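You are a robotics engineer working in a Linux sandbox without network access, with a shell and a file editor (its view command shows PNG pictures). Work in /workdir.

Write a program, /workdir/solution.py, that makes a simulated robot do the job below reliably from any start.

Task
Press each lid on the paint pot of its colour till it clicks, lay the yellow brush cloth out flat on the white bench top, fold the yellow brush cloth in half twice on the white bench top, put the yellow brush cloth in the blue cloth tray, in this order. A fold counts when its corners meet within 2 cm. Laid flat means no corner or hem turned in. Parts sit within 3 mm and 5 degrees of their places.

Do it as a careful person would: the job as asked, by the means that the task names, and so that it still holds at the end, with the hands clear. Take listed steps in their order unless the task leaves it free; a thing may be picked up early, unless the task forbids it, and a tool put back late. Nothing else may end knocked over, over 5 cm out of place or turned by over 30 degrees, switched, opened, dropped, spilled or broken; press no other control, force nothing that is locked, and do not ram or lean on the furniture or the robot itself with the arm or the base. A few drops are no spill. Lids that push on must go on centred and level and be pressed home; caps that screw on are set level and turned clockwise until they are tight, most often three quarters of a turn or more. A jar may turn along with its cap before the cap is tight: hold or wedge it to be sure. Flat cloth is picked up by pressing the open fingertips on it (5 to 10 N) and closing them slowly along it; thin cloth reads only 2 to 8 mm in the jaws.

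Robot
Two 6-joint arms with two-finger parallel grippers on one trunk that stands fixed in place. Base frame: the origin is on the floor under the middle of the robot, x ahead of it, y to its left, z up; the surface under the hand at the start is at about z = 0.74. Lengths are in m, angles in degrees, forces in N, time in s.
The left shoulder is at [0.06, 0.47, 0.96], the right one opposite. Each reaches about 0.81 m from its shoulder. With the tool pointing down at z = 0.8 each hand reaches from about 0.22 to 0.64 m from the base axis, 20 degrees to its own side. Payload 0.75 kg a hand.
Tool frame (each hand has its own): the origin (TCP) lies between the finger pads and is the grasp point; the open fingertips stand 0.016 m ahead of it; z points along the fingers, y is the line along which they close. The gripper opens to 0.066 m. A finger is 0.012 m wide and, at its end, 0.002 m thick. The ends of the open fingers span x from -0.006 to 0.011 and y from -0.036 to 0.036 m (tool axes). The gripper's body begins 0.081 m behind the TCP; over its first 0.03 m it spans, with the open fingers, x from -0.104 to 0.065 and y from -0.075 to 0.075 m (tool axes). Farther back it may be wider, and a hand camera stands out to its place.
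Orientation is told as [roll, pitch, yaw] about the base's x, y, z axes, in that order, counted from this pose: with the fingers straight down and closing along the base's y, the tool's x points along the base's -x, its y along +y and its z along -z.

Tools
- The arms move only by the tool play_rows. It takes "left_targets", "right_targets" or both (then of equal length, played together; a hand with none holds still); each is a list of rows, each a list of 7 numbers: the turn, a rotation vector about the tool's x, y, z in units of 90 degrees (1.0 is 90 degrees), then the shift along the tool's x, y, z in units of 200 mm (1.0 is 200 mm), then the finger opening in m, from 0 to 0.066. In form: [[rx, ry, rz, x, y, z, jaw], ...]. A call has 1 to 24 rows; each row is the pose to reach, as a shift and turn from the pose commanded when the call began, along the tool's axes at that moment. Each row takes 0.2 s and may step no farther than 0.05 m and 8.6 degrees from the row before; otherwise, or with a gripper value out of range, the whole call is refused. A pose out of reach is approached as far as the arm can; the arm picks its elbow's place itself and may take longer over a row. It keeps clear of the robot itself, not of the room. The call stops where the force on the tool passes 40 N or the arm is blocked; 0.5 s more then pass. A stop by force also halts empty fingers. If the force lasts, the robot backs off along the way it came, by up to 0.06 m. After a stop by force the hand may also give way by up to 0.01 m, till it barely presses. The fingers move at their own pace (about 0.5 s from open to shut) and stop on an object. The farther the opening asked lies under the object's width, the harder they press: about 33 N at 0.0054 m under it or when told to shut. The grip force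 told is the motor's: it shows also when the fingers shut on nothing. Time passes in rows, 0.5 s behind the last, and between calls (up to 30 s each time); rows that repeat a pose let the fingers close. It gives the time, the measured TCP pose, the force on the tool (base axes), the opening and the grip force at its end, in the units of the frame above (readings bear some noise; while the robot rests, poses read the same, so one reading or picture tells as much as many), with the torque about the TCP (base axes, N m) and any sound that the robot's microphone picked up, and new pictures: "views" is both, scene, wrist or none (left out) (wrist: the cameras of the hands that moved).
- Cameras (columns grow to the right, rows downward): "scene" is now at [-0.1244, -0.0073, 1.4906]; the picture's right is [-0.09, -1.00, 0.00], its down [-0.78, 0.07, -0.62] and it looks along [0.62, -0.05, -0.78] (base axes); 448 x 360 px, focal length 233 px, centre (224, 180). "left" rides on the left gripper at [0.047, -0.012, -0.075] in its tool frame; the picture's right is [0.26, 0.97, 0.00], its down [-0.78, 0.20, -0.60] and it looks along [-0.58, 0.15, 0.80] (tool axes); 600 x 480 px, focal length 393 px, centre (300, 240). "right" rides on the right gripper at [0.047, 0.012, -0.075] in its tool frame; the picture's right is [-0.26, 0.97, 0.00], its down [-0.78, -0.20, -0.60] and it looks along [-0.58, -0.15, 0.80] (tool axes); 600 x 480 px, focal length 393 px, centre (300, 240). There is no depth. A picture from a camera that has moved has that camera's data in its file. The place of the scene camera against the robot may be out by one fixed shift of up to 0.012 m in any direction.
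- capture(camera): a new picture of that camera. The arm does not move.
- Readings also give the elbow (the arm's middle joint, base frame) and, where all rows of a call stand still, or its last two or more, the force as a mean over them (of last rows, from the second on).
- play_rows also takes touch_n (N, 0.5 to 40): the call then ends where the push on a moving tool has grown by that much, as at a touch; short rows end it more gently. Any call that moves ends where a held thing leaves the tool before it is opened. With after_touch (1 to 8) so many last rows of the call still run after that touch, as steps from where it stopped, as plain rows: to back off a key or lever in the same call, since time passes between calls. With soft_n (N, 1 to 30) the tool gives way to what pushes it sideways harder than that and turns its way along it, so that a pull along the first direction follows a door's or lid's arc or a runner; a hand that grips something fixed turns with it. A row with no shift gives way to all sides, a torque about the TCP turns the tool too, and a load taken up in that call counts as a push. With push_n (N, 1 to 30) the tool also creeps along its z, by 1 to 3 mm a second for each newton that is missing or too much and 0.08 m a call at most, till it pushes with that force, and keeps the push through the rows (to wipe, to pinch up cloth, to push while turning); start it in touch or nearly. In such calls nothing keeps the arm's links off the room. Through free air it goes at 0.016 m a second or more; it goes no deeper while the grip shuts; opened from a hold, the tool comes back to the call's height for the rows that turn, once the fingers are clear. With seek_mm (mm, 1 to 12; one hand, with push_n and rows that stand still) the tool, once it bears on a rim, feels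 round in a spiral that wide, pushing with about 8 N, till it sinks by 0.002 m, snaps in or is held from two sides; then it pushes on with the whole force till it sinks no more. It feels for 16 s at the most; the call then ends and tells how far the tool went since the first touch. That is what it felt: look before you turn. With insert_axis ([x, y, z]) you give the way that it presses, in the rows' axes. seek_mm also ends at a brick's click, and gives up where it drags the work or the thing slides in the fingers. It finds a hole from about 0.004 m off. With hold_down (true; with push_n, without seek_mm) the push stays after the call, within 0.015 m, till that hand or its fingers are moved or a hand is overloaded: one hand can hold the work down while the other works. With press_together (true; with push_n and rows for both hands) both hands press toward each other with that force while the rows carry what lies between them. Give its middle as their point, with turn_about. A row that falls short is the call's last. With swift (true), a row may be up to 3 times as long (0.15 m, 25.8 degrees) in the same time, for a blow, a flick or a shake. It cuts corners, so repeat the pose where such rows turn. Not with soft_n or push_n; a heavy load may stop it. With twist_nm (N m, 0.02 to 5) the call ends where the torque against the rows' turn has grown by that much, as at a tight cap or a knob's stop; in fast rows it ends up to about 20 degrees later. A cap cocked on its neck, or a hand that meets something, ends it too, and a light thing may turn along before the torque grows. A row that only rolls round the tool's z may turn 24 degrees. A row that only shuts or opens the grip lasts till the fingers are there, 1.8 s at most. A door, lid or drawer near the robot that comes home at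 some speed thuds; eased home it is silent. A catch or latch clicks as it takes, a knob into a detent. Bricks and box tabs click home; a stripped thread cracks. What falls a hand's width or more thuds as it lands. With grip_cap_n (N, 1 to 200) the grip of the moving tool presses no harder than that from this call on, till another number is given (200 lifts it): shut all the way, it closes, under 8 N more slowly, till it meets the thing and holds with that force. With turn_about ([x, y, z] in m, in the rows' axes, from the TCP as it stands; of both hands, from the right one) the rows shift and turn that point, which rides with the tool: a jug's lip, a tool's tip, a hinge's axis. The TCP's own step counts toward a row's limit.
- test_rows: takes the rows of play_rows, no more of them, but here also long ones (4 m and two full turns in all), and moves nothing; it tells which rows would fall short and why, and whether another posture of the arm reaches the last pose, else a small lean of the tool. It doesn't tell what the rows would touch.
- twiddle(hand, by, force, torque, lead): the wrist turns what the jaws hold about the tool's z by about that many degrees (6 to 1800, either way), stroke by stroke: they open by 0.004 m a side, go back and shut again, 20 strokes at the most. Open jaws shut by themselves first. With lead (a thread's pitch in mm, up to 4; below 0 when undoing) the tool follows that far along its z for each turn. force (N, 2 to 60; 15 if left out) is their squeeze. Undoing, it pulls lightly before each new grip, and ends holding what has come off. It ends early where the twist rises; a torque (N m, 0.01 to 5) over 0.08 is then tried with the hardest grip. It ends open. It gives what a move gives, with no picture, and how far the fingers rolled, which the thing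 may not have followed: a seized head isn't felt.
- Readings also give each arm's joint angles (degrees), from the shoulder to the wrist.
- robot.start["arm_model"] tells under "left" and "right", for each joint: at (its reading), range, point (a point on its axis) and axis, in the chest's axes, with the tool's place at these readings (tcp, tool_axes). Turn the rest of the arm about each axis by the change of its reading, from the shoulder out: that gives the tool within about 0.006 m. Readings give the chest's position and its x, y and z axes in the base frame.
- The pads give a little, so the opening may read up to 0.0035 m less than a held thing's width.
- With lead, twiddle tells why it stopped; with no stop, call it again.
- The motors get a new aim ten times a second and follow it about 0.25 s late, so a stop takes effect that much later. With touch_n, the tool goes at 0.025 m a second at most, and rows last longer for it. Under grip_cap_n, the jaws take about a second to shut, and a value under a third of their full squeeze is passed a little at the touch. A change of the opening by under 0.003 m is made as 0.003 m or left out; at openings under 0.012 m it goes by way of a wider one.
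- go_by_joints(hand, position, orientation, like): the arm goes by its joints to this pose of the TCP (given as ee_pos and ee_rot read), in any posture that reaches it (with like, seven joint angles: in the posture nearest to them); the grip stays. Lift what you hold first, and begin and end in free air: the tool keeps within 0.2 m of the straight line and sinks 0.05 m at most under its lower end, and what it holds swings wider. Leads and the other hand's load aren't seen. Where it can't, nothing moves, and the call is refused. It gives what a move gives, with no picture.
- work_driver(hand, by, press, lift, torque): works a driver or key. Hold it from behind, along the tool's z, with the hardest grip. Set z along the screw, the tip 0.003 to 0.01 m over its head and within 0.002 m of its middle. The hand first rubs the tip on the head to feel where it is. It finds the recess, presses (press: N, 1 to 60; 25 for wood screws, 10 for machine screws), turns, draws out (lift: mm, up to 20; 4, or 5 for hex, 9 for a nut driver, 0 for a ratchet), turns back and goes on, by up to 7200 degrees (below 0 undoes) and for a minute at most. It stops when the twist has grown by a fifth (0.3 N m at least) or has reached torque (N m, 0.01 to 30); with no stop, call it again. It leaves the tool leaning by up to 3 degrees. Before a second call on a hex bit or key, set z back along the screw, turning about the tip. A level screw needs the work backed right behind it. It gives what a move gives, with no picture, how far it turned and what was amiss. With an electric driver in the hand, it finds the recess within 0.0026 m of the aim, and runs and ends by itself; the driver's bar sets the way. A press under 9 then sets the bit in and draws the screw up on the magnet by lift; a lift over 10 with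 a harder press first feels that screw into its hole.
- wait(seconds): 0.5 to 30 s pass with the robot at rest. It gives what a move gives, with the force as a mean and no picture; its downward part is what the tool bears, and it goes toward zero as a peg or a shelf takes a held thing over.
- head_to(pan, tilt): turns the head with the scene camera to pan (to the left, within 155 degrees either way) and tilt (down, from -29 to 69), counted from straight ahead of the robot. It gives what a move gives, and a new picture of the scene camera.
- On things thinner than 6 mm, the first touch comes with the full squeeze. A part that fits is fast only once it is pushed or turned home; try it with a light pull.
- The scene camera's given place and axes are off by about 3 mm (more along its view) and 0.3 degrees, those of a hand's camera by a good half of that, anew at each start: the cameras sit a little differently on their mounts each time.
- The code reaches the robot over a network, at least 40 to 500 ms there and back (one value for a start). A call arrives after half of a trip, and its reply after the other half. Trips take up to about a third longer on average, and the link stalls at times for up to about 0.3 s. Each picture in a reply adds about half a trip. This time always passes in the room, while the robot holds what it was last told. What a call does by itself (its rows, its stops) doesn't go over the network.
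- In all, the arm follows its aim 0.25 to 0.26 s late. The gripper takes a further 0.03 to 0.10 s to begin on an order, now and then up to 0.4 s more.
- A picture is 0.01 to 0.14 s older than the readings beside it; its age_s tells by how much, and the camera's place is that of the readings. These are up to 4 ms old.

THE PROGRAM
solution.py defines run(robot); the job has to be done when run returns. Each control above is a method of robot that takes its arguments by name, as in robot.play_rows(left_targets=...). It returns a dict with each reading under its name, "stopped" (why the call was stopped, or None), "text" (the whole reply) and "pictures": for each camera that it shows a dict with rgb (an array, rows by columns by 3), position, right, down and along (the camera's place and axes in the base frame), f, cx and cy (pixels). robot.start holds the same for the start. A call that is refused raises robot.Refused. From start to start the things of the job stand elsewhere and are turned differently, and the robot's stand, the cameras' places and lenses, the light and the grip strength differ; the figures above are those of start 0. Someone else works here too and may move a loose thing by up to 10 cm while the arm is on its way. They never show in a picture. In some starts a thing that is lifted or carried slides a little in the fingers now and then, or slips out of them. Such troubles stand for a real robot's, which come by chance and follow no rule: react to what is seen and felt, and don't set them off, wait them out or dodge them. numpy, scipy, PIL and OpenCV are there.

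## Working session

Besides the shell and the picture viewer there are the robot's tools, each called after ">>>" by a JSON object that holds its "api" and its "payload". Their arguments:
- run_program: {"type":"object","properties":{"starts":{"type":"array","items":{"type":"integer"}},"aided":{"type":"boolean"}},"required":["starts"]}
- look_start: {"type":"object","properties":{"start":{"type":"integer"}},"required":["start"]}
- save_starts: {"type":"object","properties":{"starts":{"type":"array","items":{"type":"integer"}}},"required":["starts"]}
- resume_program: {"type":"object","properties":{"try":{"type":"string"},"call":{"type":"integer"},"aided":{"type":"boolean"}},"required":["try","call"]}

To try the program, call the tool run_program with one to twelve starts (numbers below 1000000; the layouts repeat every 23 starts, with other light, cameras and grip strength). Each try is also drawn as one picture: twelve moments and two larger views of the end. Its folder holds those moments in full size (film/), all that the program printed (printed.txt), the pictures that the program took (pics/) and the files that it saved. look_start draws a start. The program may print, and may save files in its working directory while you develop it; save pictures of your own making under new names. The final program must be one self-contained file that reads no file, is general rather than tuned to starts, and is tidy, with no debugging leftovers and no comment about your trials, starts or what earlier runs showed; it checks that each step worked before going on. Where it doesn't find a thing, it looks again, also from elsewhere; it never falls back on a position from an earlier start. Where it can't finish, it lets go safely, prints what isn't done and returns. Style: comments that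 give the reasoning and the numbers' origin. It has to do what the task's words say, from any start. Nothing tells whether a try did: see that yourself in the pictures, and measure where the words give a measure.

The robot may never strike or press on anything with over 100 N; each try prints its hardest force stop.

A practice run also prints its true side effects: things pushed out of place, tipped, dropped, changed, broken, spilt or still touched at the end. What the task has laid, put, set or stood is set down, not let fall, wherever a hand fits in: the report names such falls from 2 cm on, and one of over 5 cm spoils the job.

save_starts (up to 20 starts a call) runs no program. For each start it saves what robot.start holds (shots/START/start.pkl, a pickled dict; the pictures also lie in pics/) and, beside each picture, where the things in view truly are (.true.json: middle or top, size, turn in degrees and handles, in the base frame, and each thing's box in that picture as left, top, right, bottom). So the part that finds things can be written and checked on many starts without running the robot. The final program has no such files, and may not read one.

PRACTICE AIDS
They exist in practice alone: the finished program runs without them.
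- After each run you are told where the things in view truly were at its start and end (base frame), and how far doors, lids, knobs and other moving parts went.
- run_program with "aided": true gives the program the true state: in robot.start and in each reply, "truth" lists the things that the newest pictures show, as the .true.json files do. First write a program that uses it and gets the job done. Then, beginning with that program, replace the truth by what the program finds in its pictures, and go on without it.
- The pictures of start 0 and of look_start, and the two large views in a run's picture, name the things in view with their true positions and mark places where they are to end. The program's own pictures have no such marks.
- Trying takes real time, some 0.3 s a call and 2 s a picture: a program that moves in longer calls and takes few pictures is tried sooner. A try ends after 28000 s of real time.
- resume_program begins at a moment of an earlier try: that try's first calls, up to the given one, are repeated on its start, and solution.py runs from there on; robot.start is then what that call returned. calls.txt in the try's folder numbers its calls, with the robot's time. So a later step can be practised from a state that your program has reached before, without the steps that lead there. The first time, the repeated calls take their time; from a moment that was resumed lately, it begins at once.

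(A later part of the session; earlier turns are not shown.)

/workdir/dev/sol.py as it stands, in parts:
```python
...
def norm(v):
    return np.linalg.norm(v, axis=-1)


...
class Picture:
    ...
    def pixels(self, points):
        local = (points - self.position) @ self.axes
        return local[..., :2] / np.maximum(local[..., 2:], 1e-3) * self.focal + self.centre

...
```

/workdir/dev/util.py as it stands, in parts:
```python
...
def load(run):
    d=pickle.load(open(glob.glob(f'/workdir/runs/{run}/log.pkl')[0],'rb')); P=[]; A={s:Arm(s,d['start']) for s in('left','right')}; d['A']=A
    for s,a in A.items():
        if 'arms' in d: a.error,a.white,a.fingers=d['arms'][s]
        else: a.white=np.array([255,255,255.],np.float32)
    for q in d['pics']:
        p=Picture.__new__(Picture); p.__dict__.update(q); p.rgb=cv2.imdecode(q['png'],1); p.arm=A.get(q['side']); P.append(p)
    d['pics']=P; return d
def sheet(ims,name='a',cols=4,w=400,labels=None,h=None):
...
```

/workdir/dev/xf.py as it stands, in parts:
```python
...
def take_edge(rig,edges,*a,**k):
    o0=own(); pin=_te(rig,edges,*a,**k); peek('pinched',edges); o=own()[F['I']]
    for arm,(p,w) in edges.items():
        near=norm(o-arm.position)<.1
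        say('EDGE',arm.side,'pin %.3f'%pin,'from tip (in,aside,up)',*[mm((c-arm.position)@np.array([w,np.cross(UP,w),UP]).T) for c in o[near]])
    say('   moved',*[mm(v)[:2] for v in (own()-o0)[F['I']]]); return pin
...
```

```bash
cd /workdir/dev && cat v16.py; cat util.py; for s in 0 2 6 11 12 14; do grep -E "F2 in tray" ../runs/031_start$s/log.txt | cut -c1-120; done
```

```text
from util import *
import sys
ims=[];lab=[]
for r in sys.argv[2:]:
    r,ns=r.split(':'); d=load(r); ns=[int(n) for n in ns.split(',')]
    for p in d['pics']:
        if p.n in ns:
            im=p.rgb.copy(); t=p.truth.get('yellow brush cloth')
            if t:
                for c in np.array(t['own_corners']): cv2.circle(im,tuple(p.pixels(c).astype(int).clip(-999,9999).tolist()),2 if p.side=='scene' else 3,(0,0,255),-1)
            ims.append(im); lab.append('%s %d %s %s'%(r[-2:],p.n,p.tag,p.side[0]))
c=int(sys.argv[1]); sheet(ims,'a',c,1900//c,lab)
import pickle,numpy as np,cv2,glob
from sol import *
np.set_printoptions(suppress=True,linewidth=200,precision=4)
class FakeArm:
    def __init__(s,side): s.side=side; s.sign=1 if side=='left' else -1
def load(run):
    d=pickle.load(open(glob.glob(f'/workdir/runs/{run}/log.pkl')[0],'rb')); P=[]; A={s:Arm(s,d['start']) for s in('left','right')}; d['A']=A
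    for s,a in A.items():
        if 'arms' in d: a.error,a.white,a.fingers=d['arms'][s]
        else: a.white=np.array([255,255,255.],np.float32)
    for q in d['pics']:
        p=Picture.__new__(Picture); p.__dict__.update(q); p.rgb=cv2.imdecode(q['png'],1); p.arm=A.get(q['side']); P.append(p)
    d['pics']=P; return d
def sheet(ims,name='a',cols=4,w=400,labels=None,h=None):
    T=[]; h=h or int(w*ims[0].shape[0]/ims[0].shape[1])
    for k,im in enumerate(ims):
        if im.dtype==bool: im=im*255
        im=np.clip(im,0,255).astype(np.uint8)
        if im.ndim==2: im=np.dstack([im]*3)
        im=np.ascontiguousarray(im[:,:,::-1])
        im=cv2.resize(im,(w,h),interpolation=cv2.INTER_AREA if w<im.shape[1] else cv2.INTER_CUBIC)
        cv2.putText(im,str(labels[k] if labels else k),(4,16),0,0.5,(0,0,255),2); T.append(im)
    while len(T)%cols: T.append(T[0]*0)
    cv2.imwrite(f'/workdir/dev/{name}.png',np.vstack([np.hstack(T[i:i+cols]) for i in range(0,len(T),cols)]))
def show(runs,cols=4,w=400,f=lambda p:True,name='a'):
    P=[p for r in runs.split() for p in load(r)['pics'] if p.tag and f(p)]
    sheet([p.rgb[90:290,100:350] if p.side=='scene' else p.rgb for p in P],name,cols,w,[f'{p.n} {p.tag}' for p in P])
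def ortho(P,G,z=.742):
    """blend of the two hand pictures, seen from above"""
    im=[np.dstack([p.from_above(p.balanced()[...,k]*235,G,z) for k in range(3)]) for p in P]
    h=[p.from_above(1-p.hidden(),G,z) for p in P]; w=np.linspace(0,1,G.shape[1])[None,:]
    wa=h[0]*(w+.01)**6; wb=h[1]*(1.01-w)**6
    return ((im[0]*wa[...,None]+im[1]*wb[...,None])/(wa+wb+1e-12)[...,None])[::-1,::-1]
def looks(run,tags):
    P=load(run)['pics']
    return [(P[i],P[i+1],P[i+2]) for i in range(len(P)-2) if P[i].side=='left' and P[i+1].side=='right' and P[i+2].side=='scene' and re.fullmatch(tags,P[i].tag)]
[263 514/978] F2 in tray [-1  2] [2 4] [  2 -20] z [ 5  6  7 10] max 25/25 at [ 558 -445] open 0.27 top 0.768
[623 1217/2445] F2 in tray [-6  0] [ 2 -1] [-9 -5] z [ 5  6  6 21] max 11/19 at [ 553 -434] open 0.26 top 0.773
[548 1098/2207] F2 in tray [0 0] [-3  4] [  6 -13] z [ 5  7  7 29] max 19/29 at [ 494 -415] open 0.26 top 0.777
[280 518/1017] F2 in tray [ 6 -2] [ 5 -4] [  1 -34] z [ 5 11 14 34] max 34/45 at [ 491 -353] open 0.27 top 0.774
[663 1276/2444] F2 in tray [69 10] [41 10] [79 -7] z [ 5 11  6 11] max 80/80 at [ 430 -401] open 0.24 top 0.775
[594 1160/2144] F2 in tray [4 1] [-2  8] [  9 -13] z [ 5  7 23 26] max 24/26 at [ 562 -368] open 0.27 top 0.771
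[283 545/922] F2 in tray [-4  3] [-2  6] [  6 -10] z [ 5  6  7 16] max 18/20 at [ 529 -343] open 0.27 top 0.766
[258 527/991] F2 in tray [30  9] [-4 66] [20 42] z [ 5 10 11  5] max 66/66 at [ 478 -445] open 0.22 top 0.793
[698 1451/2496] F2 in tray [ 0 -5] [5 4] [  9 -20] z [ 5  8 11  7] max 25/25 at [ 519 -394] open 0.27 top 0.774
```

```bash
cd /workdir/dev && cat > v17.py <<'E'
# zooms round the stack of corners: v17.py COLS HALF run:tagregex ...
from util import *
import sys
ims=[];lab=[]; H=float(sys.argv[2])
for r in sys.argv[3:]:
    r,tag=r.split(':',1); d=load(r)
    for p in d['pics']:
        t=p.truth.get('yellow brush cloth')
        if p.side!='scene' and t and re.fullmatch(tag,p.tag):
            o=np.array(t['own_corners']); k=o.mean(0); u,v=p.pixels(k); s=int(H*p.f/norm(k-p.position))
            if not(0<u<600 and 0<v<480): continue
            im=np.pad(p.rgb,((400,400),(400,400),(0,0)))[int(v)+400-s:int(v)+400+s,int(u)+400-s:int(u)+400+s]; z=380/(2*s); im=cv2.resize(im,(380,380),interpolation=cv2.INTER_CUBIC)
            for c in o: cv2.circle(im,tuple(((p.pixels(c)-[int(u)-s,int(v)-s])*z).astype(int).clip(-999,9999).tolist()),2,(0,0,255),-1)
            ims.append(im); lab.append('%s %d %s %s'%(r[-2:],p.n,p.tag[-12:],p.side[0]))
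c=int(sys.argv[1]); sheet(ims,'a',c,1900//c,lab)
E
python3 v16.py 4 031_start0:264,265,266,267,268 031_start2:549,550,551,552,553 031_start6:281,282,283,284,285 031_start11:595,596,597,598,599 031_start12:284,285,286,287,288 031_start14:699,700,701,702,703 && echo ok
```

```text
ok
```

View /workdir/dev/a.png

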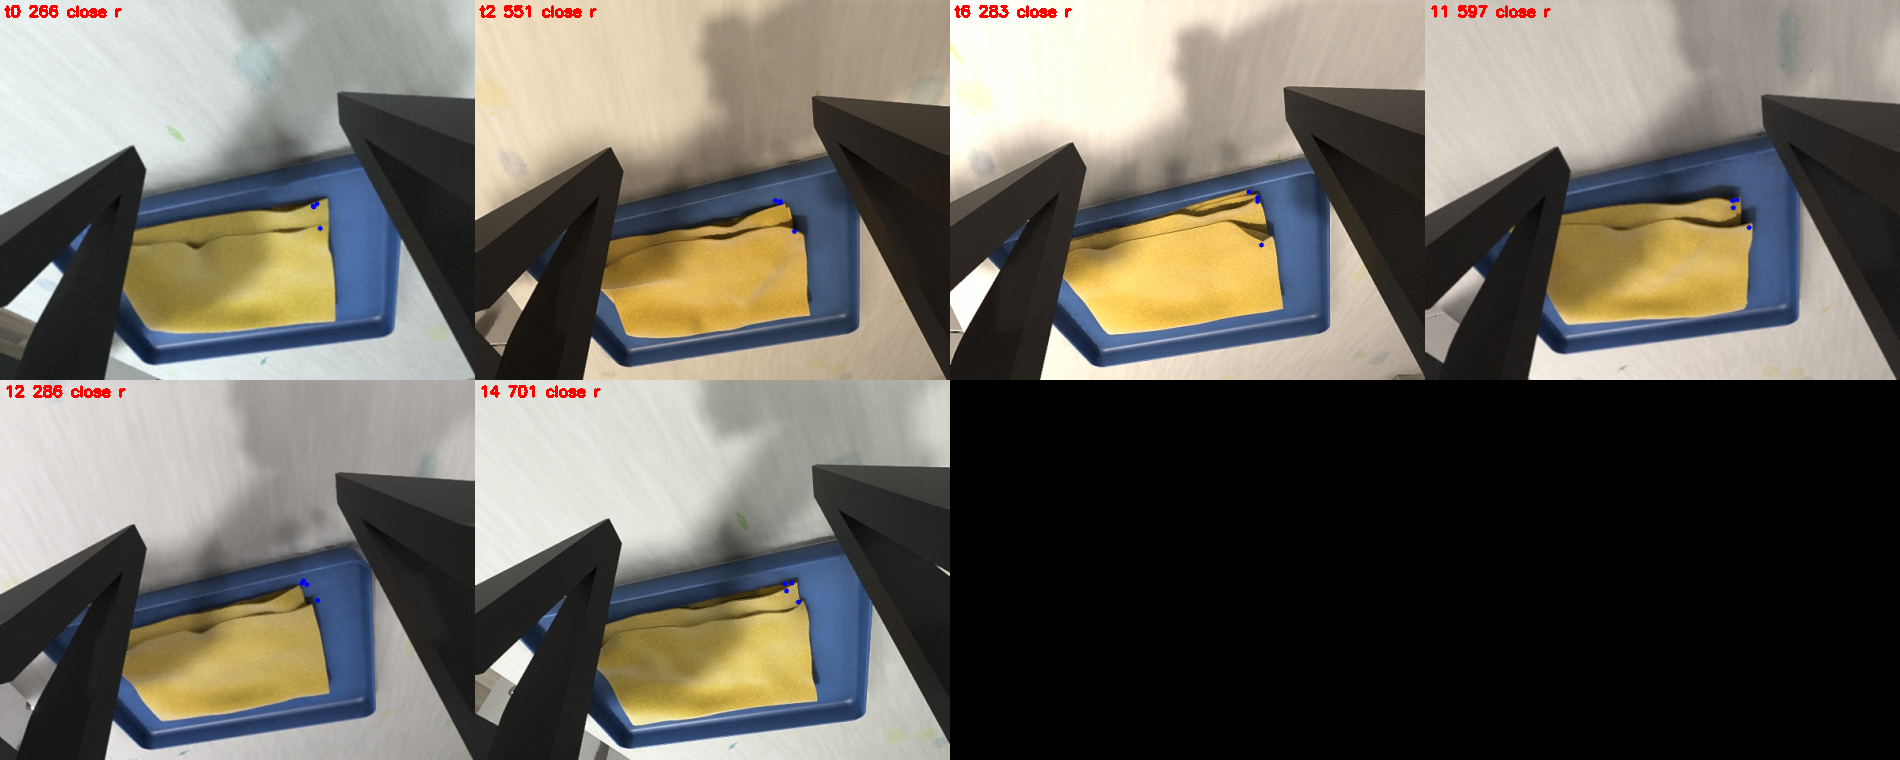

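```bash
cd /workdir/dev && grep -h -A14 "F1 turn_half_fold" ../runs/031_start{0,6,12,15,16,22}/log.txt | grep -E "EDGE|moved|tips|F2|PINCH|F1 turn|OUT fold_second" | sed -E 's/\. / /g; s/  +/ /g; s/from tip \(in,aside,up\)//' | cut -c1-170
```

```text
[177 365/679] F1 turn_half_fold L [ 0 -2] R [-19 11] z [ 1 10 21 5] max 22/27 base 288 open 0.51 top 0.761
[184 385/705] PINCH take_edge [11.1, 3.5]
[191 403/742] PINCH take_edge [8.9, 3.2]
[194 403/747] EDGE left pin 0.039 
[194 403/747] EDGE right pin 0.039  [-21 -45 11] [-14 -42 -1]
[194 403/747] moved [-10 6] [-9 7] [ 8 -7] [25 17]
[199 411/771] F2 held [ 1 -1] [ -1 -43] [ -3 -25] z [ 1 3 32 16] max 43/53 at [ 558 -106] open 0.24 top 0.777
[199 411/771] tips [529 59 18] [535 -60 19]
[212 432/810] OUT fold_second:fold_second share 0.27 [157 209.] yaw 3 gaps 8 4 7 3 seams 287 open 0.27 d [27 18 1 11 11 18.] top 0.764
[212 432/810] F2 fold_second [0 0] [ 6 17] [ 2 -9] z [1 2 1 7] max 26/27 at [ 558 -107] open 0.27 top 0.764
[225 459/856] F2 bring_to_tray [1 0] [ 7 16] [ 5 -9] z [1 2 1 7] max 25/25 at [ 652 -249] open 0.28 top 0.763
[232 480/886] PINCH take_edge [10]
[234 480/889] EDGE right pin 0.036 
[547 1091/2236] F1 turn_half_fold L [-7 1] R [-8 8] z [ 1 2 14 1] max 11/17 base 292 open 0.51 top 0.754
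[552 1107/2258] PINCH take_edge [8.6, 6.5]
[555 1107/2261] EDGE left pin 0.044 
[555 1107/2261] EDGE right pin 0.044  [-22 -64 24] [-46 -63 -15]
[555 1107/2261] moved [-3 6] [-4 6] [19 8] [ 3 15]
[560 1116/2281] F2 held [-7 2] [ -4 -47] [ -3 -73] z [ 1 2 40 8] max 75/76 at [ 566 -112] open 0.25 top 0.78
[560 1116/2281] tips [525 60 19] [531 -41 19]
[573 1136/2313] OUT fold_second:fold_second share 0.26 [149 211.] yaw 2 gaps 11 3 10 1 seams 176 open 0.27 d [ 8 8 13 13 5 19.] top 0.769
[573 1136/2313] F2 fold_second [-7 4] [1 5] [10 -2] z [ 1 2 2 10] max 18/19 at [ 566 -112] open 0.27 top 0.769
[585 1163/2344] F2 bring_to_tray [-6 4] [3 5] [10 -1] z [ 1 2 2 10] max 17/19 at [ 655 -242] open 0.27 top 0.769
[592 1183/2366] PINCH take_edge [5.4]
[594 1183/2369] EDGE right pin 0.036 
[594 1183/2369] moved [1 6] [1 6] [-2 5] [-7 6]
[205 395/717] F1 turn_half_fold L [ 2 -8] R [-14 2] z [ 1 14 17 1] max 14/21 base 292 open 0.51 top 0.757
[209 410/749] PINCH take_edge [5.6, 3.2]
[212 410/758] EDGE left pin 0.044 
[212 410/758] EDGE right pin 0.044  [-21 -45 11] [-18 -35 -16]
[212 410/758] moved [-8 5] [-7 5] [14 4] [17 28]
[219 422/813] F2 held [ 3 -7] [ -3 -56] [-15 -60] z [ 1 14 30 11] max 62/63 at [ 574 -108] open 0.25 top 0.777
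[219 422/813] tips [521 60 19] [532 -61 19]
[232 442/855] OUT fold_second:fold_second share 0.25 [151 209.] yaw 3 gaps 8 6 7 17 seams 199 open 0.27 d [ 9 9 38 42 11 35.] top 0.77
[232 442/855] F2 fold_second [ 6 -6] [6 2] [ 1 -30] z [ 1 5 10 30] max 32/42 at [ 574 -109] open 0.27 top 0.77
[243 466/898] F2 bring_to_tray [ 7 -6] [7 3] [ 4 -30] z [ 1 5 9 30] max 33/42 at [ 406 -160] open 0.28 top 0.77
[249 484/928] PINCH take_edge [10]
[251 484/931] EDGE right pin 0.036 
[251 484/931] moved [5 8] [5 7] [6 7] [2 5]
[585 1143/2226] F1 turn_half_fold L [ 1 -8] R [-16 1] z [ 1 18 21 1] max 16/26 base 293 open 0.5 top 0.761
[591 1162/2254] PINCH take_edge [8.6, 3.2]
[594 1162/2258] EDGE left pin 0.044 
[594 1162/2258] EDGE right pin 0.044  [-23 -58 22] [-35 -51 -12]
[594 1162/2258] moved [-7 -3] [-6 -3] [11 9] [-3 30]
[601 1173/2287] F2 held [ 3 -7] [ -7 -56] [-16 -76] z [ 1 14 31 7] max 77/77 at [580 -95] open 0.26 top 0.775
[601 1173/2287] tips [504 68 19] [527 -30 19]
[614 1194/2318] OUT fold_second:fold_second share 0.25 [151 208.] yaw 10 gaps 7 5 10 5 seams 287 open 0.27 d [10 14 27 25 8 15.] top 0.767
[614 1194/2318] F2 fold_second [ 5 -6] [-4 5] [ 7 -16] z [ 1 8 6 19] max 24/27 at [580 -96] open 0.27 top 0.767
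[626 1221/2349] F2 bring_to_tray [ 5 -6] [-4 5] [ 7 -16] z [ 1 8 7 19] max 24/27 at [ 415 -160] open 0.27 top 0.764
[632 1239/2369] PINCH take_edge [2.6]
[634 1239/2372] EDGE right pin 0.036 
[634 1239/2372] moved [-5 9] [-5 8] [-3 8] [-3 6]
[207 411/653] F1 turn_half_fold L [-1 -2] R [-7 14] z [ 1 3 20 2] max 15/24 base 289 open 0.51 top 0.76
[211 426/679] PINCH take_edge [5.3, 6.4]
[214 426/684] EDGE left pin 0.044 
[214 426/684] EDGE right pin 0.044  [ -1 -49 30] [-33 -56 -4]
[214 426/684] moved [-7 3] [-7 2] [19 25] [ 1 23]
[221 439/713] F2 held [-3 2] [-28 -19] [ -9 -60] z [ 1 2 37 14] max 63/64 at [ 575 -102] open 0.24 top 0.777
[221 439/713] tips [525 62 18] [532 -36 17]
[234 460/746] OUT fold_second:fold_second share 0.25 [148 207.] yaw 5 gaps 10 2 9 2 seams 0 open 0.26 d [17 11 4 20 18 14.] top 0.76
[234 460/746] F2 fold_second [-2 3] [-5 14] [ 0 11] z [ 1 2 2 18] max 14/20 at [ 575 -102] open 0.26 top 0.76
[246 488/792] F2 bring_to_tray [-2 4] [ 0 14] [ 1 12] z [ 1 2 3 14] max 14/18 at [ 506 -139] open 0.27 top 0.759
[252 507/827] PINCH take_edge [9.7]
[254 507/830] EDGE right pin 0.036 
[254 507/830] moved [8 2] [9 1] [9 0] [9 0]
[477 926/1997] F1 turn_half_fold L [-2 -6] R [-23 6] z [ 4 21 24 3] max 23/31 base 286 open 0.5 top 0.764
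[482 941/2021] PINCH take_edge [2.3, 2.6]
[485 941/2025] EDGE left pin 0.044 
[485 941/2025] EDGE right pin 0.044  [ 3 -36 25] [-43 -36 -8]
[485 941/2025] moved [-10 8] [-9 10] [33 26] [-9 44]
[492 951/2058] F2 held [-3 -2] [-31 -29] [-42 -76] z [ 6 14 45 16] max 87/87 at [567 -95] open 0.23 top 0.792
[492 951/2058] tips [524 60 21] [529 -35 22]
[505 969/2084] OUT fold_second:fold_second share 0.26 [153 208.] yaw 8 gaps 6 2 8 9 seams 572 open 0.27 d [ 4 27 20 27 28 24.] top 0.766
[505 969/2084] F2 fold_second [ 0 -3] [-8 23] [-3 19] z [ 1 3 1 20] max 27/28 at [567 -96] open 0.27 top 0.766
[519 996/2111] F2 bring_to_tray [-1 -3] [-8 23] [-2 18] z [ 1 3 1 19] max 27/27 at [ 567 -184] open 0.27 top 0.767
[527 1021/2145] PINCH take_edge [3.1]
[529 1021/2146] EDGE right pin 0.036 
[529 1021/2146] moved [-10 12] [-9 14] [-16 14] [-15 12]
[286 629/1253] F1 turn_half_fold L [-12 -21] R [-5 -2] z [ 1 6 13 11] max 24/25 base 291 open 0.51 top 0.758
[291 645/1286] PINCH take_edge [2.7, 2.3]
[294 645/1291] EDGE left pin 0.044 
[294 645/1291] EDGE right pin 0.044  [-11 -39 20] [-11 -36 11]
[294 645/1291] moved [-8 2] [-7 3] [18 15] [15 23]
[301 657/1328] F2 held [-14 -18] [ -5 -50] [ -6 -51] z [ 1 6 40 28] max 51/63 at [ 581 -105] open 0.25 top 0.78
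[301 657/1328] tips [515 51 20] [536 -64 20]
[314 678/1356] OUT fold_second:fold_second share 0.26 [160 205.] yaw 11 gaps 4 11 12 15 seams 1910 open 0.27 d [26 19 22 30 8 10.] top 0.769
[314 678/1356] F2 fold_second [-13 -18] [2 8] [ -4 -17] z [1 4 2 9] max 30/30 at [ 581 -105] open 0.27 top 0.769
[326 704/1381] F2 bring_to_tray [-15 -16] [3 7] [ -2 -16] z [1 4 2 8] max 29/29 at [ 606 -246] open 0.28 top 0.77
[331 722/1402] PINCH take_edge [1.9]
[333 722/1404] EDGE right pin 0.036 
[333 722/1404] moved [-1 7] [0 8] [-1 10] [2 5]
[530 1108/2019] F1 turn_half_fold L [-1 -8] R [-11 5] z [ 2 7 17 2] max 12/19 base 292 open 0.51 top 0.757
[536 1126/2048] PINCH take_edge [3, 4.2]
[539 1126/2054] EDGE left pin 0.044 
[539 1126/2054] EDGE right pin 0.044  [-20 -60 21] [-30 -52 4]
[539 1126/2054] moved [-2 6] [-3 7] [13 9] [ 6 27]
[546 1138/2090] F2 held [-2 -6] [ -5 -60] [-13 -67] z [ 2 8 33 18] max 68/70 at [ 580 -110] open 0.23 top 0.779
[546 1138/2090] tips [526 57 19] [531 -45 22]
[559 1159/2119] OUT fold_second:fold_second share 0.25 [151 206.] yaw 4 gaps 5 3 6 0 seams 299 open 0.26 d [11 22 5 21 16 26.] top 0.762
[559 1159/2119] F2 fold_second [ 1 -5] [-2 16] [-12 18] z [1 3 1 5] max 26/26 at [ 580 -112] open 0.26 top 0.762
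[572 1187/2147] F2 bring_to_tray [ 1 -5] [ 0 16] [-11 18] z [1 3 1 5] max 26/26 at [ 604 -255] open 0.27 top 0.761
[579 1208/2176] PINCH take_edge [3]
[581 1208/2179] EDGE right pin 0.036 
[581 1208/2179] moved [4 1] [3 2] [5 2] [ 4 -5]
[139 266/493] F1 turn_half_fold L [-1 -4] R [-16 5] z [ 1 16 18 1] max 16/24 base 290 open 0.51 top 0.758
[145 283/516] PINCH take_edge [11.2, 6.3]
[151 298/546] PINCH take_edge [11.9, 6.9]
[159 316/586] PINCH take_edge [2.6, 4]
[162 316/591] EDGE left pin 0.049 
[162 316/591] EDGE right pin 0.049  [ -5 -42 30] [-26 -60 -6]
[162 316/591] moved [-14 14] [-14 16] [29 23] [14 20]
[169 327/631] F2 held [ 2 -2] [-12 -45] [ 2 -67] z [ 1 8 49 8] max 67/68 at [570 -88] open 0.23 top 0.789
[169 327/631] tips [518 69 21] [524 -35 20]
[182 346/664] OUT fold_second:fold_second share 0.27 [159 215.] yaw 2 gaps 4 11 9 24 seams 767 open 0.28 d [16 26 5 24 23 25.] top 0.766
[182 346/664] F2 fold_second [ 3 -3] [16 19] [17 11] z [ 1 3 1 15] max 26/26 at [570 -90] open 0.28 top 0.766
[196 373/699] F2 bring_to_tray [ 2 -2] [15 20] [17 12] z [ 1 3 1 14] max 25/25 at [ 530 -161] open 0.28 top 0.766
[203 397/744] PINCH take_edge [3.6]
```

```bash
cd /workdir/dev && python3 v17.py 5 .09 '031_start0:fold_second.*' '031_start2:fold_second.*' '031_start6:fold_second.*' '031_start11:fold_second.*' '031_start12:fold_second.*' '031_start14:fold_second.*' '031_start15:fold_second.*' '031_start16:fold_second.*' '031_start22:fold_second.*' && echo ok
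```

```text
Traceback (most recent call last):
  File "/workdir/dev/v17.py", line 10, in <module>
    o=np.array(t['own_corners']); k=o.mean(0); u,v=p.pixels(k); s=int(H*p.f/norm(k-p.position))
                                                                        ^^^
AttributeError: 'Picture' object has no attribute 'f'
```

View /workdir/dev/a.png

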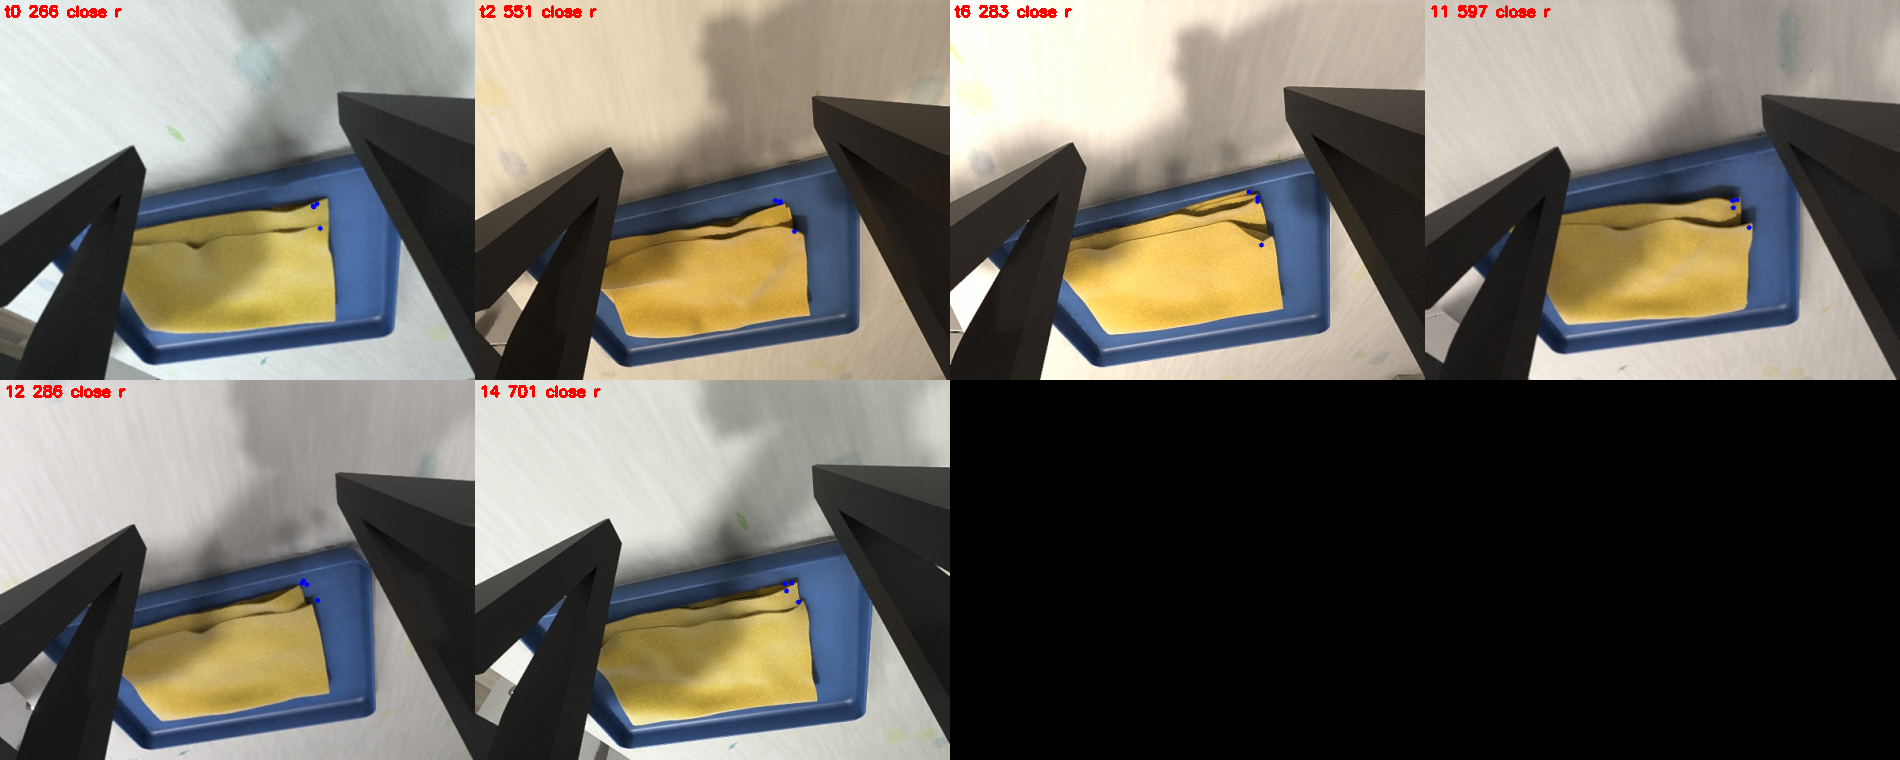

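```bash
cd /workdir/dev && sed -n '/^class Picture/,/def hidden/p' ../src/*.py | head -50; python3 v16.py 4 031_start6:210,211,217,218 031_start12:212,213,219,220 031_start15:483,484,490,491 031_start16:537,538,544,545 031_start22:160,161,167,168 && echo ok
```

```text
class Picture:
    """A picture with its camera's place and axes (right, down, along) in the base frame."""

    def __init__(self, data, arm=None):
        self.rgb = np.asarray(data["rgb"])
        self.focal = data["f"]
        self.centre = np.array([data["cx"], data["cy"]]) - 0.5
        self.told = (np.array(data["position"], float), np.array([data["right"], data["down"], data["along"]]).T)
        self.position, self.axes = self.told
        self.arm = arm
        if arm is not None:
            self.joints, self.width = arm.q.copy(), arm.width
            self.correct(arm.error)

    def correct(self, error):
        """Move a hand camera from where it was read to where it is, given the arm's errors."""
        read_tcp, read_axes = self.arm.forward(self.joints)
        self.tip, self.tool = self.arm.true_pose(self.joints, error)
        self.position = self.tip + self.tool @ (read_axes.T @ (self.told[0] - read_tcp) + error[11:14] - TIP * UP)
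        self.axes = self.tool @ turn(error[14:17]) @ read_axes.T @ self.told[1]

    def pixels(self, points):
        local = (points - self.position) @ self.axes
        return local[..., :2] / np.maximum(local[..., 2:], 1e-3) * self.focal + self.centre

    def rays(self, pixels):
        flat = (np.asarray(pixels, float) - self.centre) / self.focal
        return np.concatenate([flat, np.ones(flat.shape[:-1] + (1,))], -1) @ self.axes.T

    def on_level(self, pixels, z=BENCH_Z):
        """Where the rays through these pixels meet the height z."""
        rays = self.rays(pixels)
        return self.position + rays * (z - self.position[2]) / np.minimum(rays[..., 2:], -1e-3)

    def from_above(self, image, grid, z=BENCH_Z):
        """`image` (of this picture's size) as a plan of the level z; 0 where it shows nothing."""
        pixels = self.pixels(grid.everywhere(z)).astype(np.float32)
        return cv2.remap(np.asarray(image, np.float32), pixels.clip(-9, 9999), None, cv2.INTER_LINEAR)

    @once
    def smooth(self):
        return blur(self.rgb.astype(np.float32), 0.7)

    @once
    def hidden(self):
ok
```

View /workdir/dev/a.png

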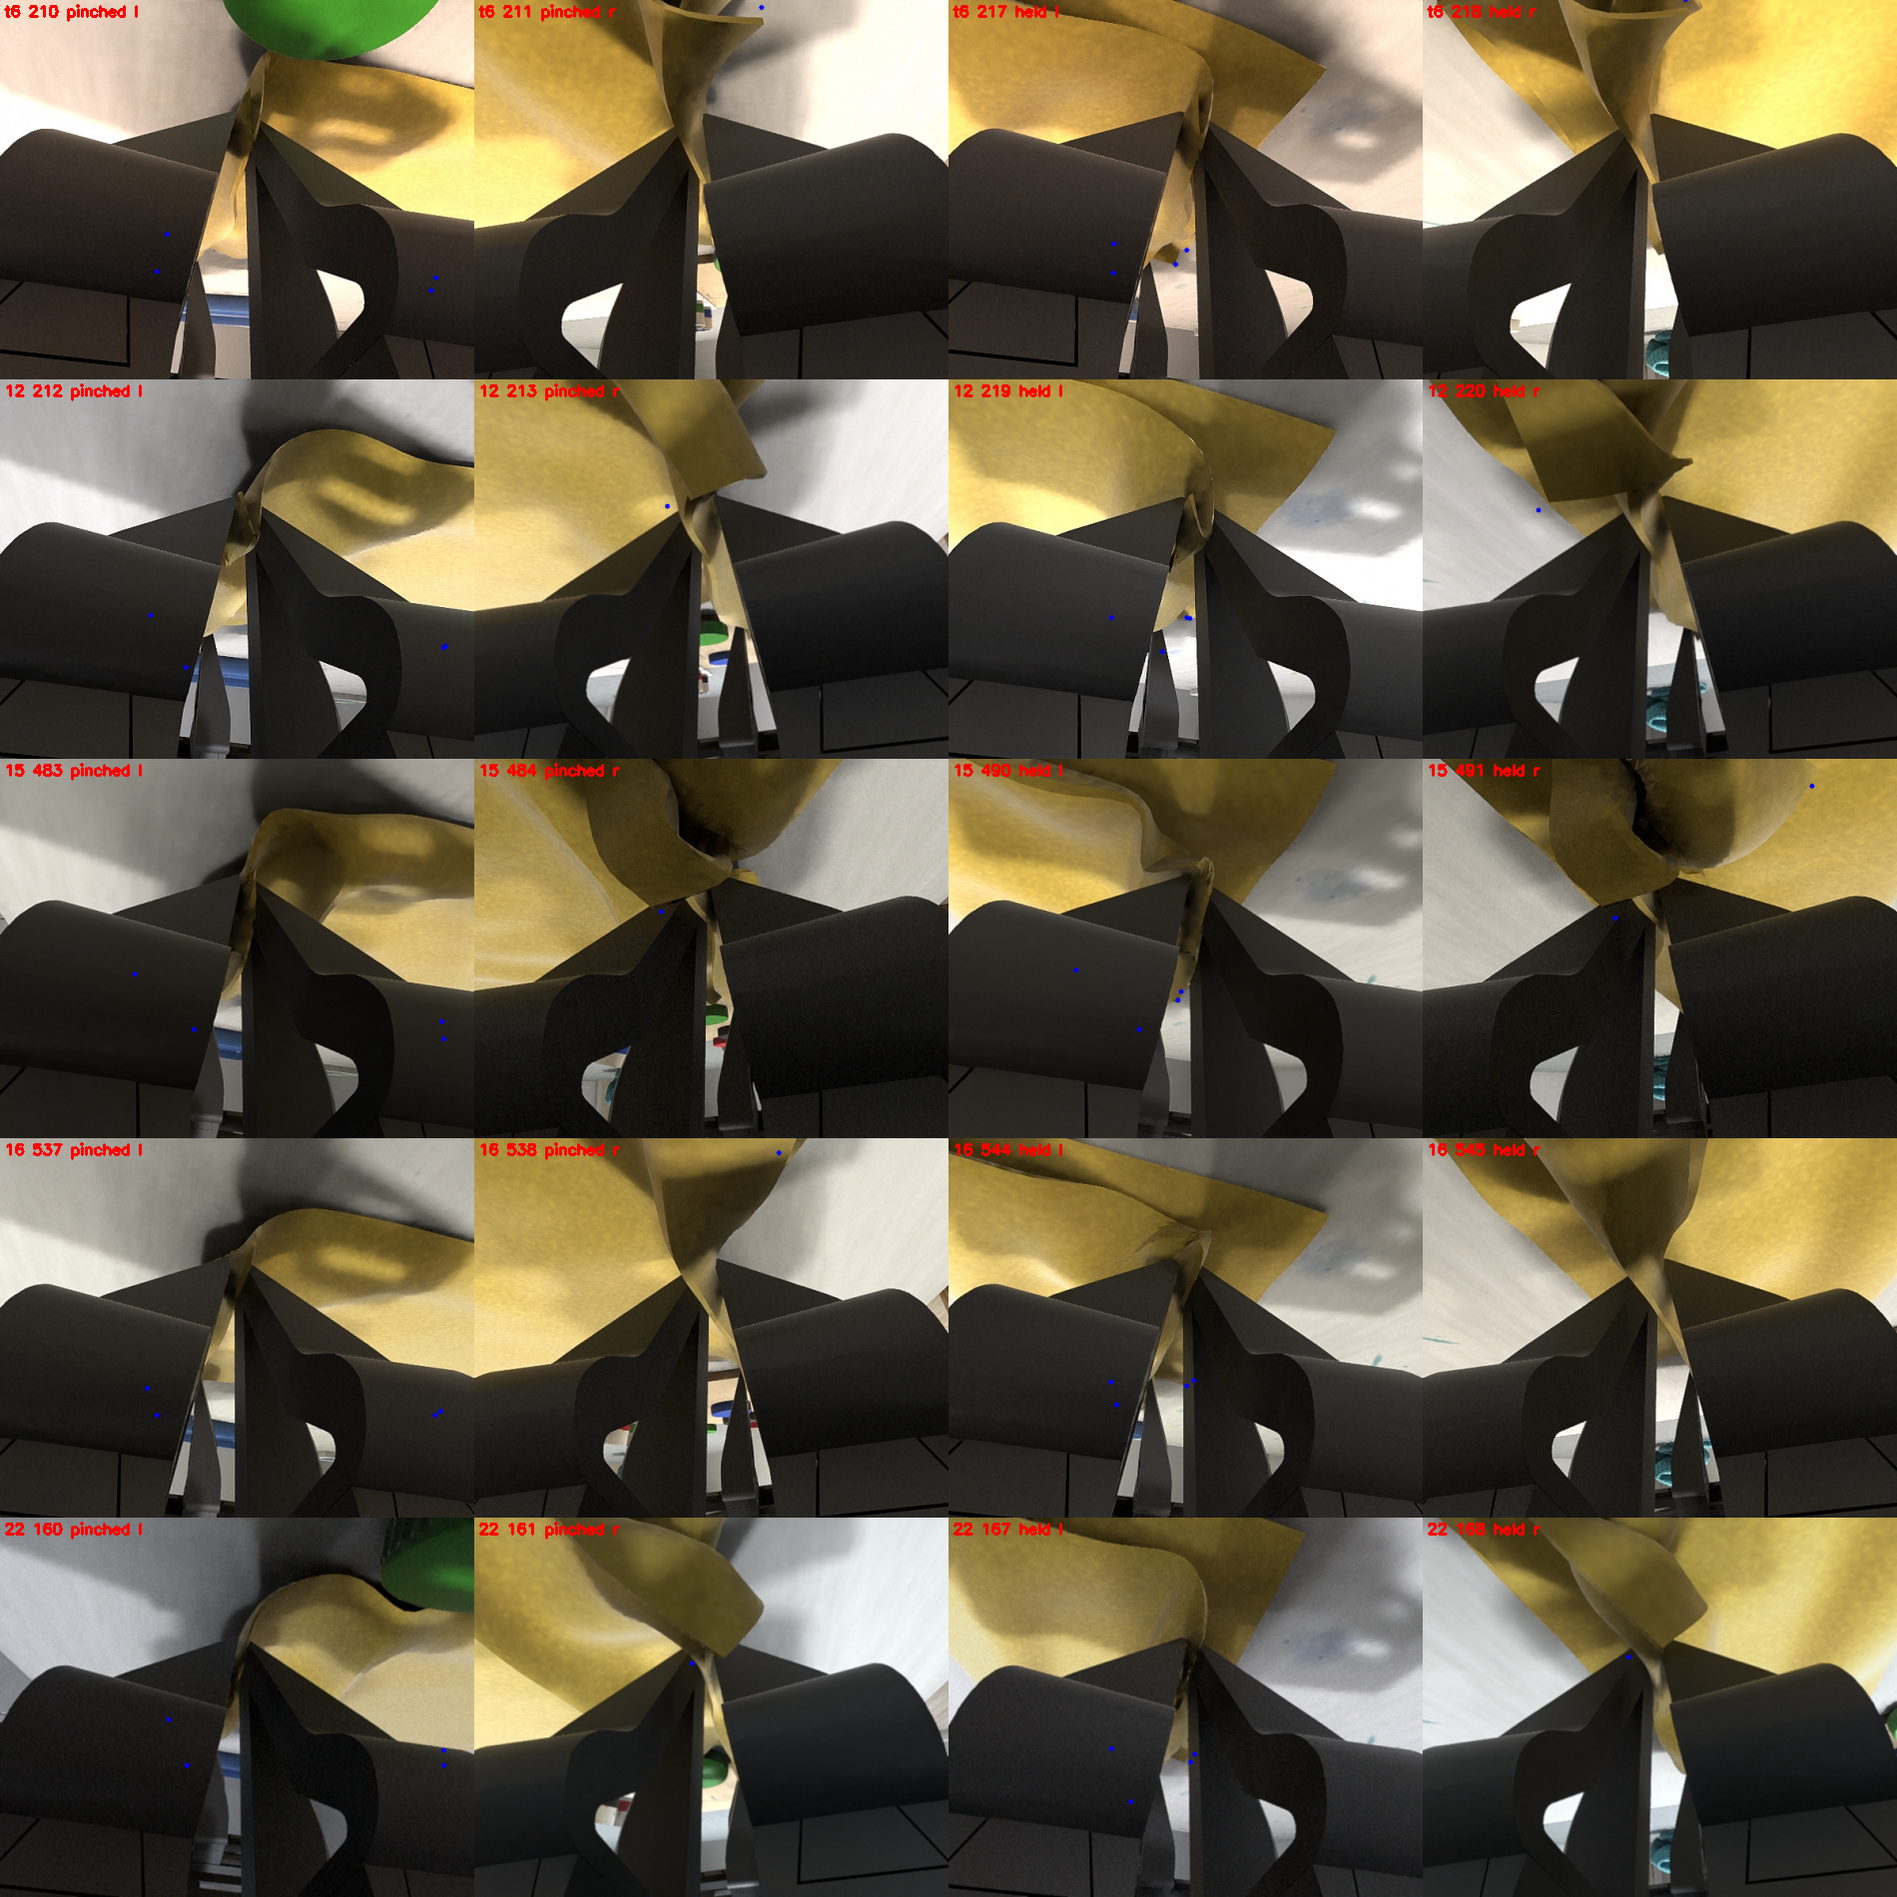

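```bash
cd /workdir/dev && cat > v17.py <<'E'
# zooms round the packet: v17.py COLS HALF CAMS run:tagregex ...
from util import *
import sys
ims=[];lab=[]; H=float(sys.argv[2])
for r in sys.argv[4:]:
    r,tag=r.split(':',1); d=load(r)
    for p in d['pics']:
        t=p.truth.get('yellow brush cloth')
        if p.side[0] in sys.argv[3] and t and re.fullmatch(tag,p.tag):
            o=np.array(t['own_corners']); k=(o.mean(0)*.3+.7*np.array(t['centre'])) if H>.08 else o.mean(0); u,v=p.pixels(k); s=int(H*p.focal/norm(k-p.position))
            if not(0<u<600 and 0<v<480) or s>399: continue
            im=np.pad(p.rgb,((400,400),(400,400),(0,0)))[int(v)+400-s:int(v)+400+s,int(u)+400-s:int(u)+400+s]; z=480/(2*s); im=cv2.resize(im,(480,480),interpolation=cv2.INTER_CUBIC)
            for c in o: cv2.circle(im,tuple(((p.pixels(c)-[int(u)-s,int(v)-s])*z).astype(int).clip(-999,9999).tolist()),2,(0,0,255),-1)
            ims.append(im); lab.append('%s %d %s %s'%(r[-2:],p.n,p.tag[-12:],p.side[0]))
c=int(sys.argv[1]); sheet(ims,'a',c,1900//c,lab)
E
python3 v17.py 4 .13 r '031_start0:fold_second.*' '031_start2:fold_second.*' '031_start6:fold_second.*' '031_start11:fold_second.*' '031_start12:fold_second.*' '031_start14:fold_second.*' '031_start15:fold_second.*' '031_start16:fold_second.*' && echo ok
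```

```text
ok
```

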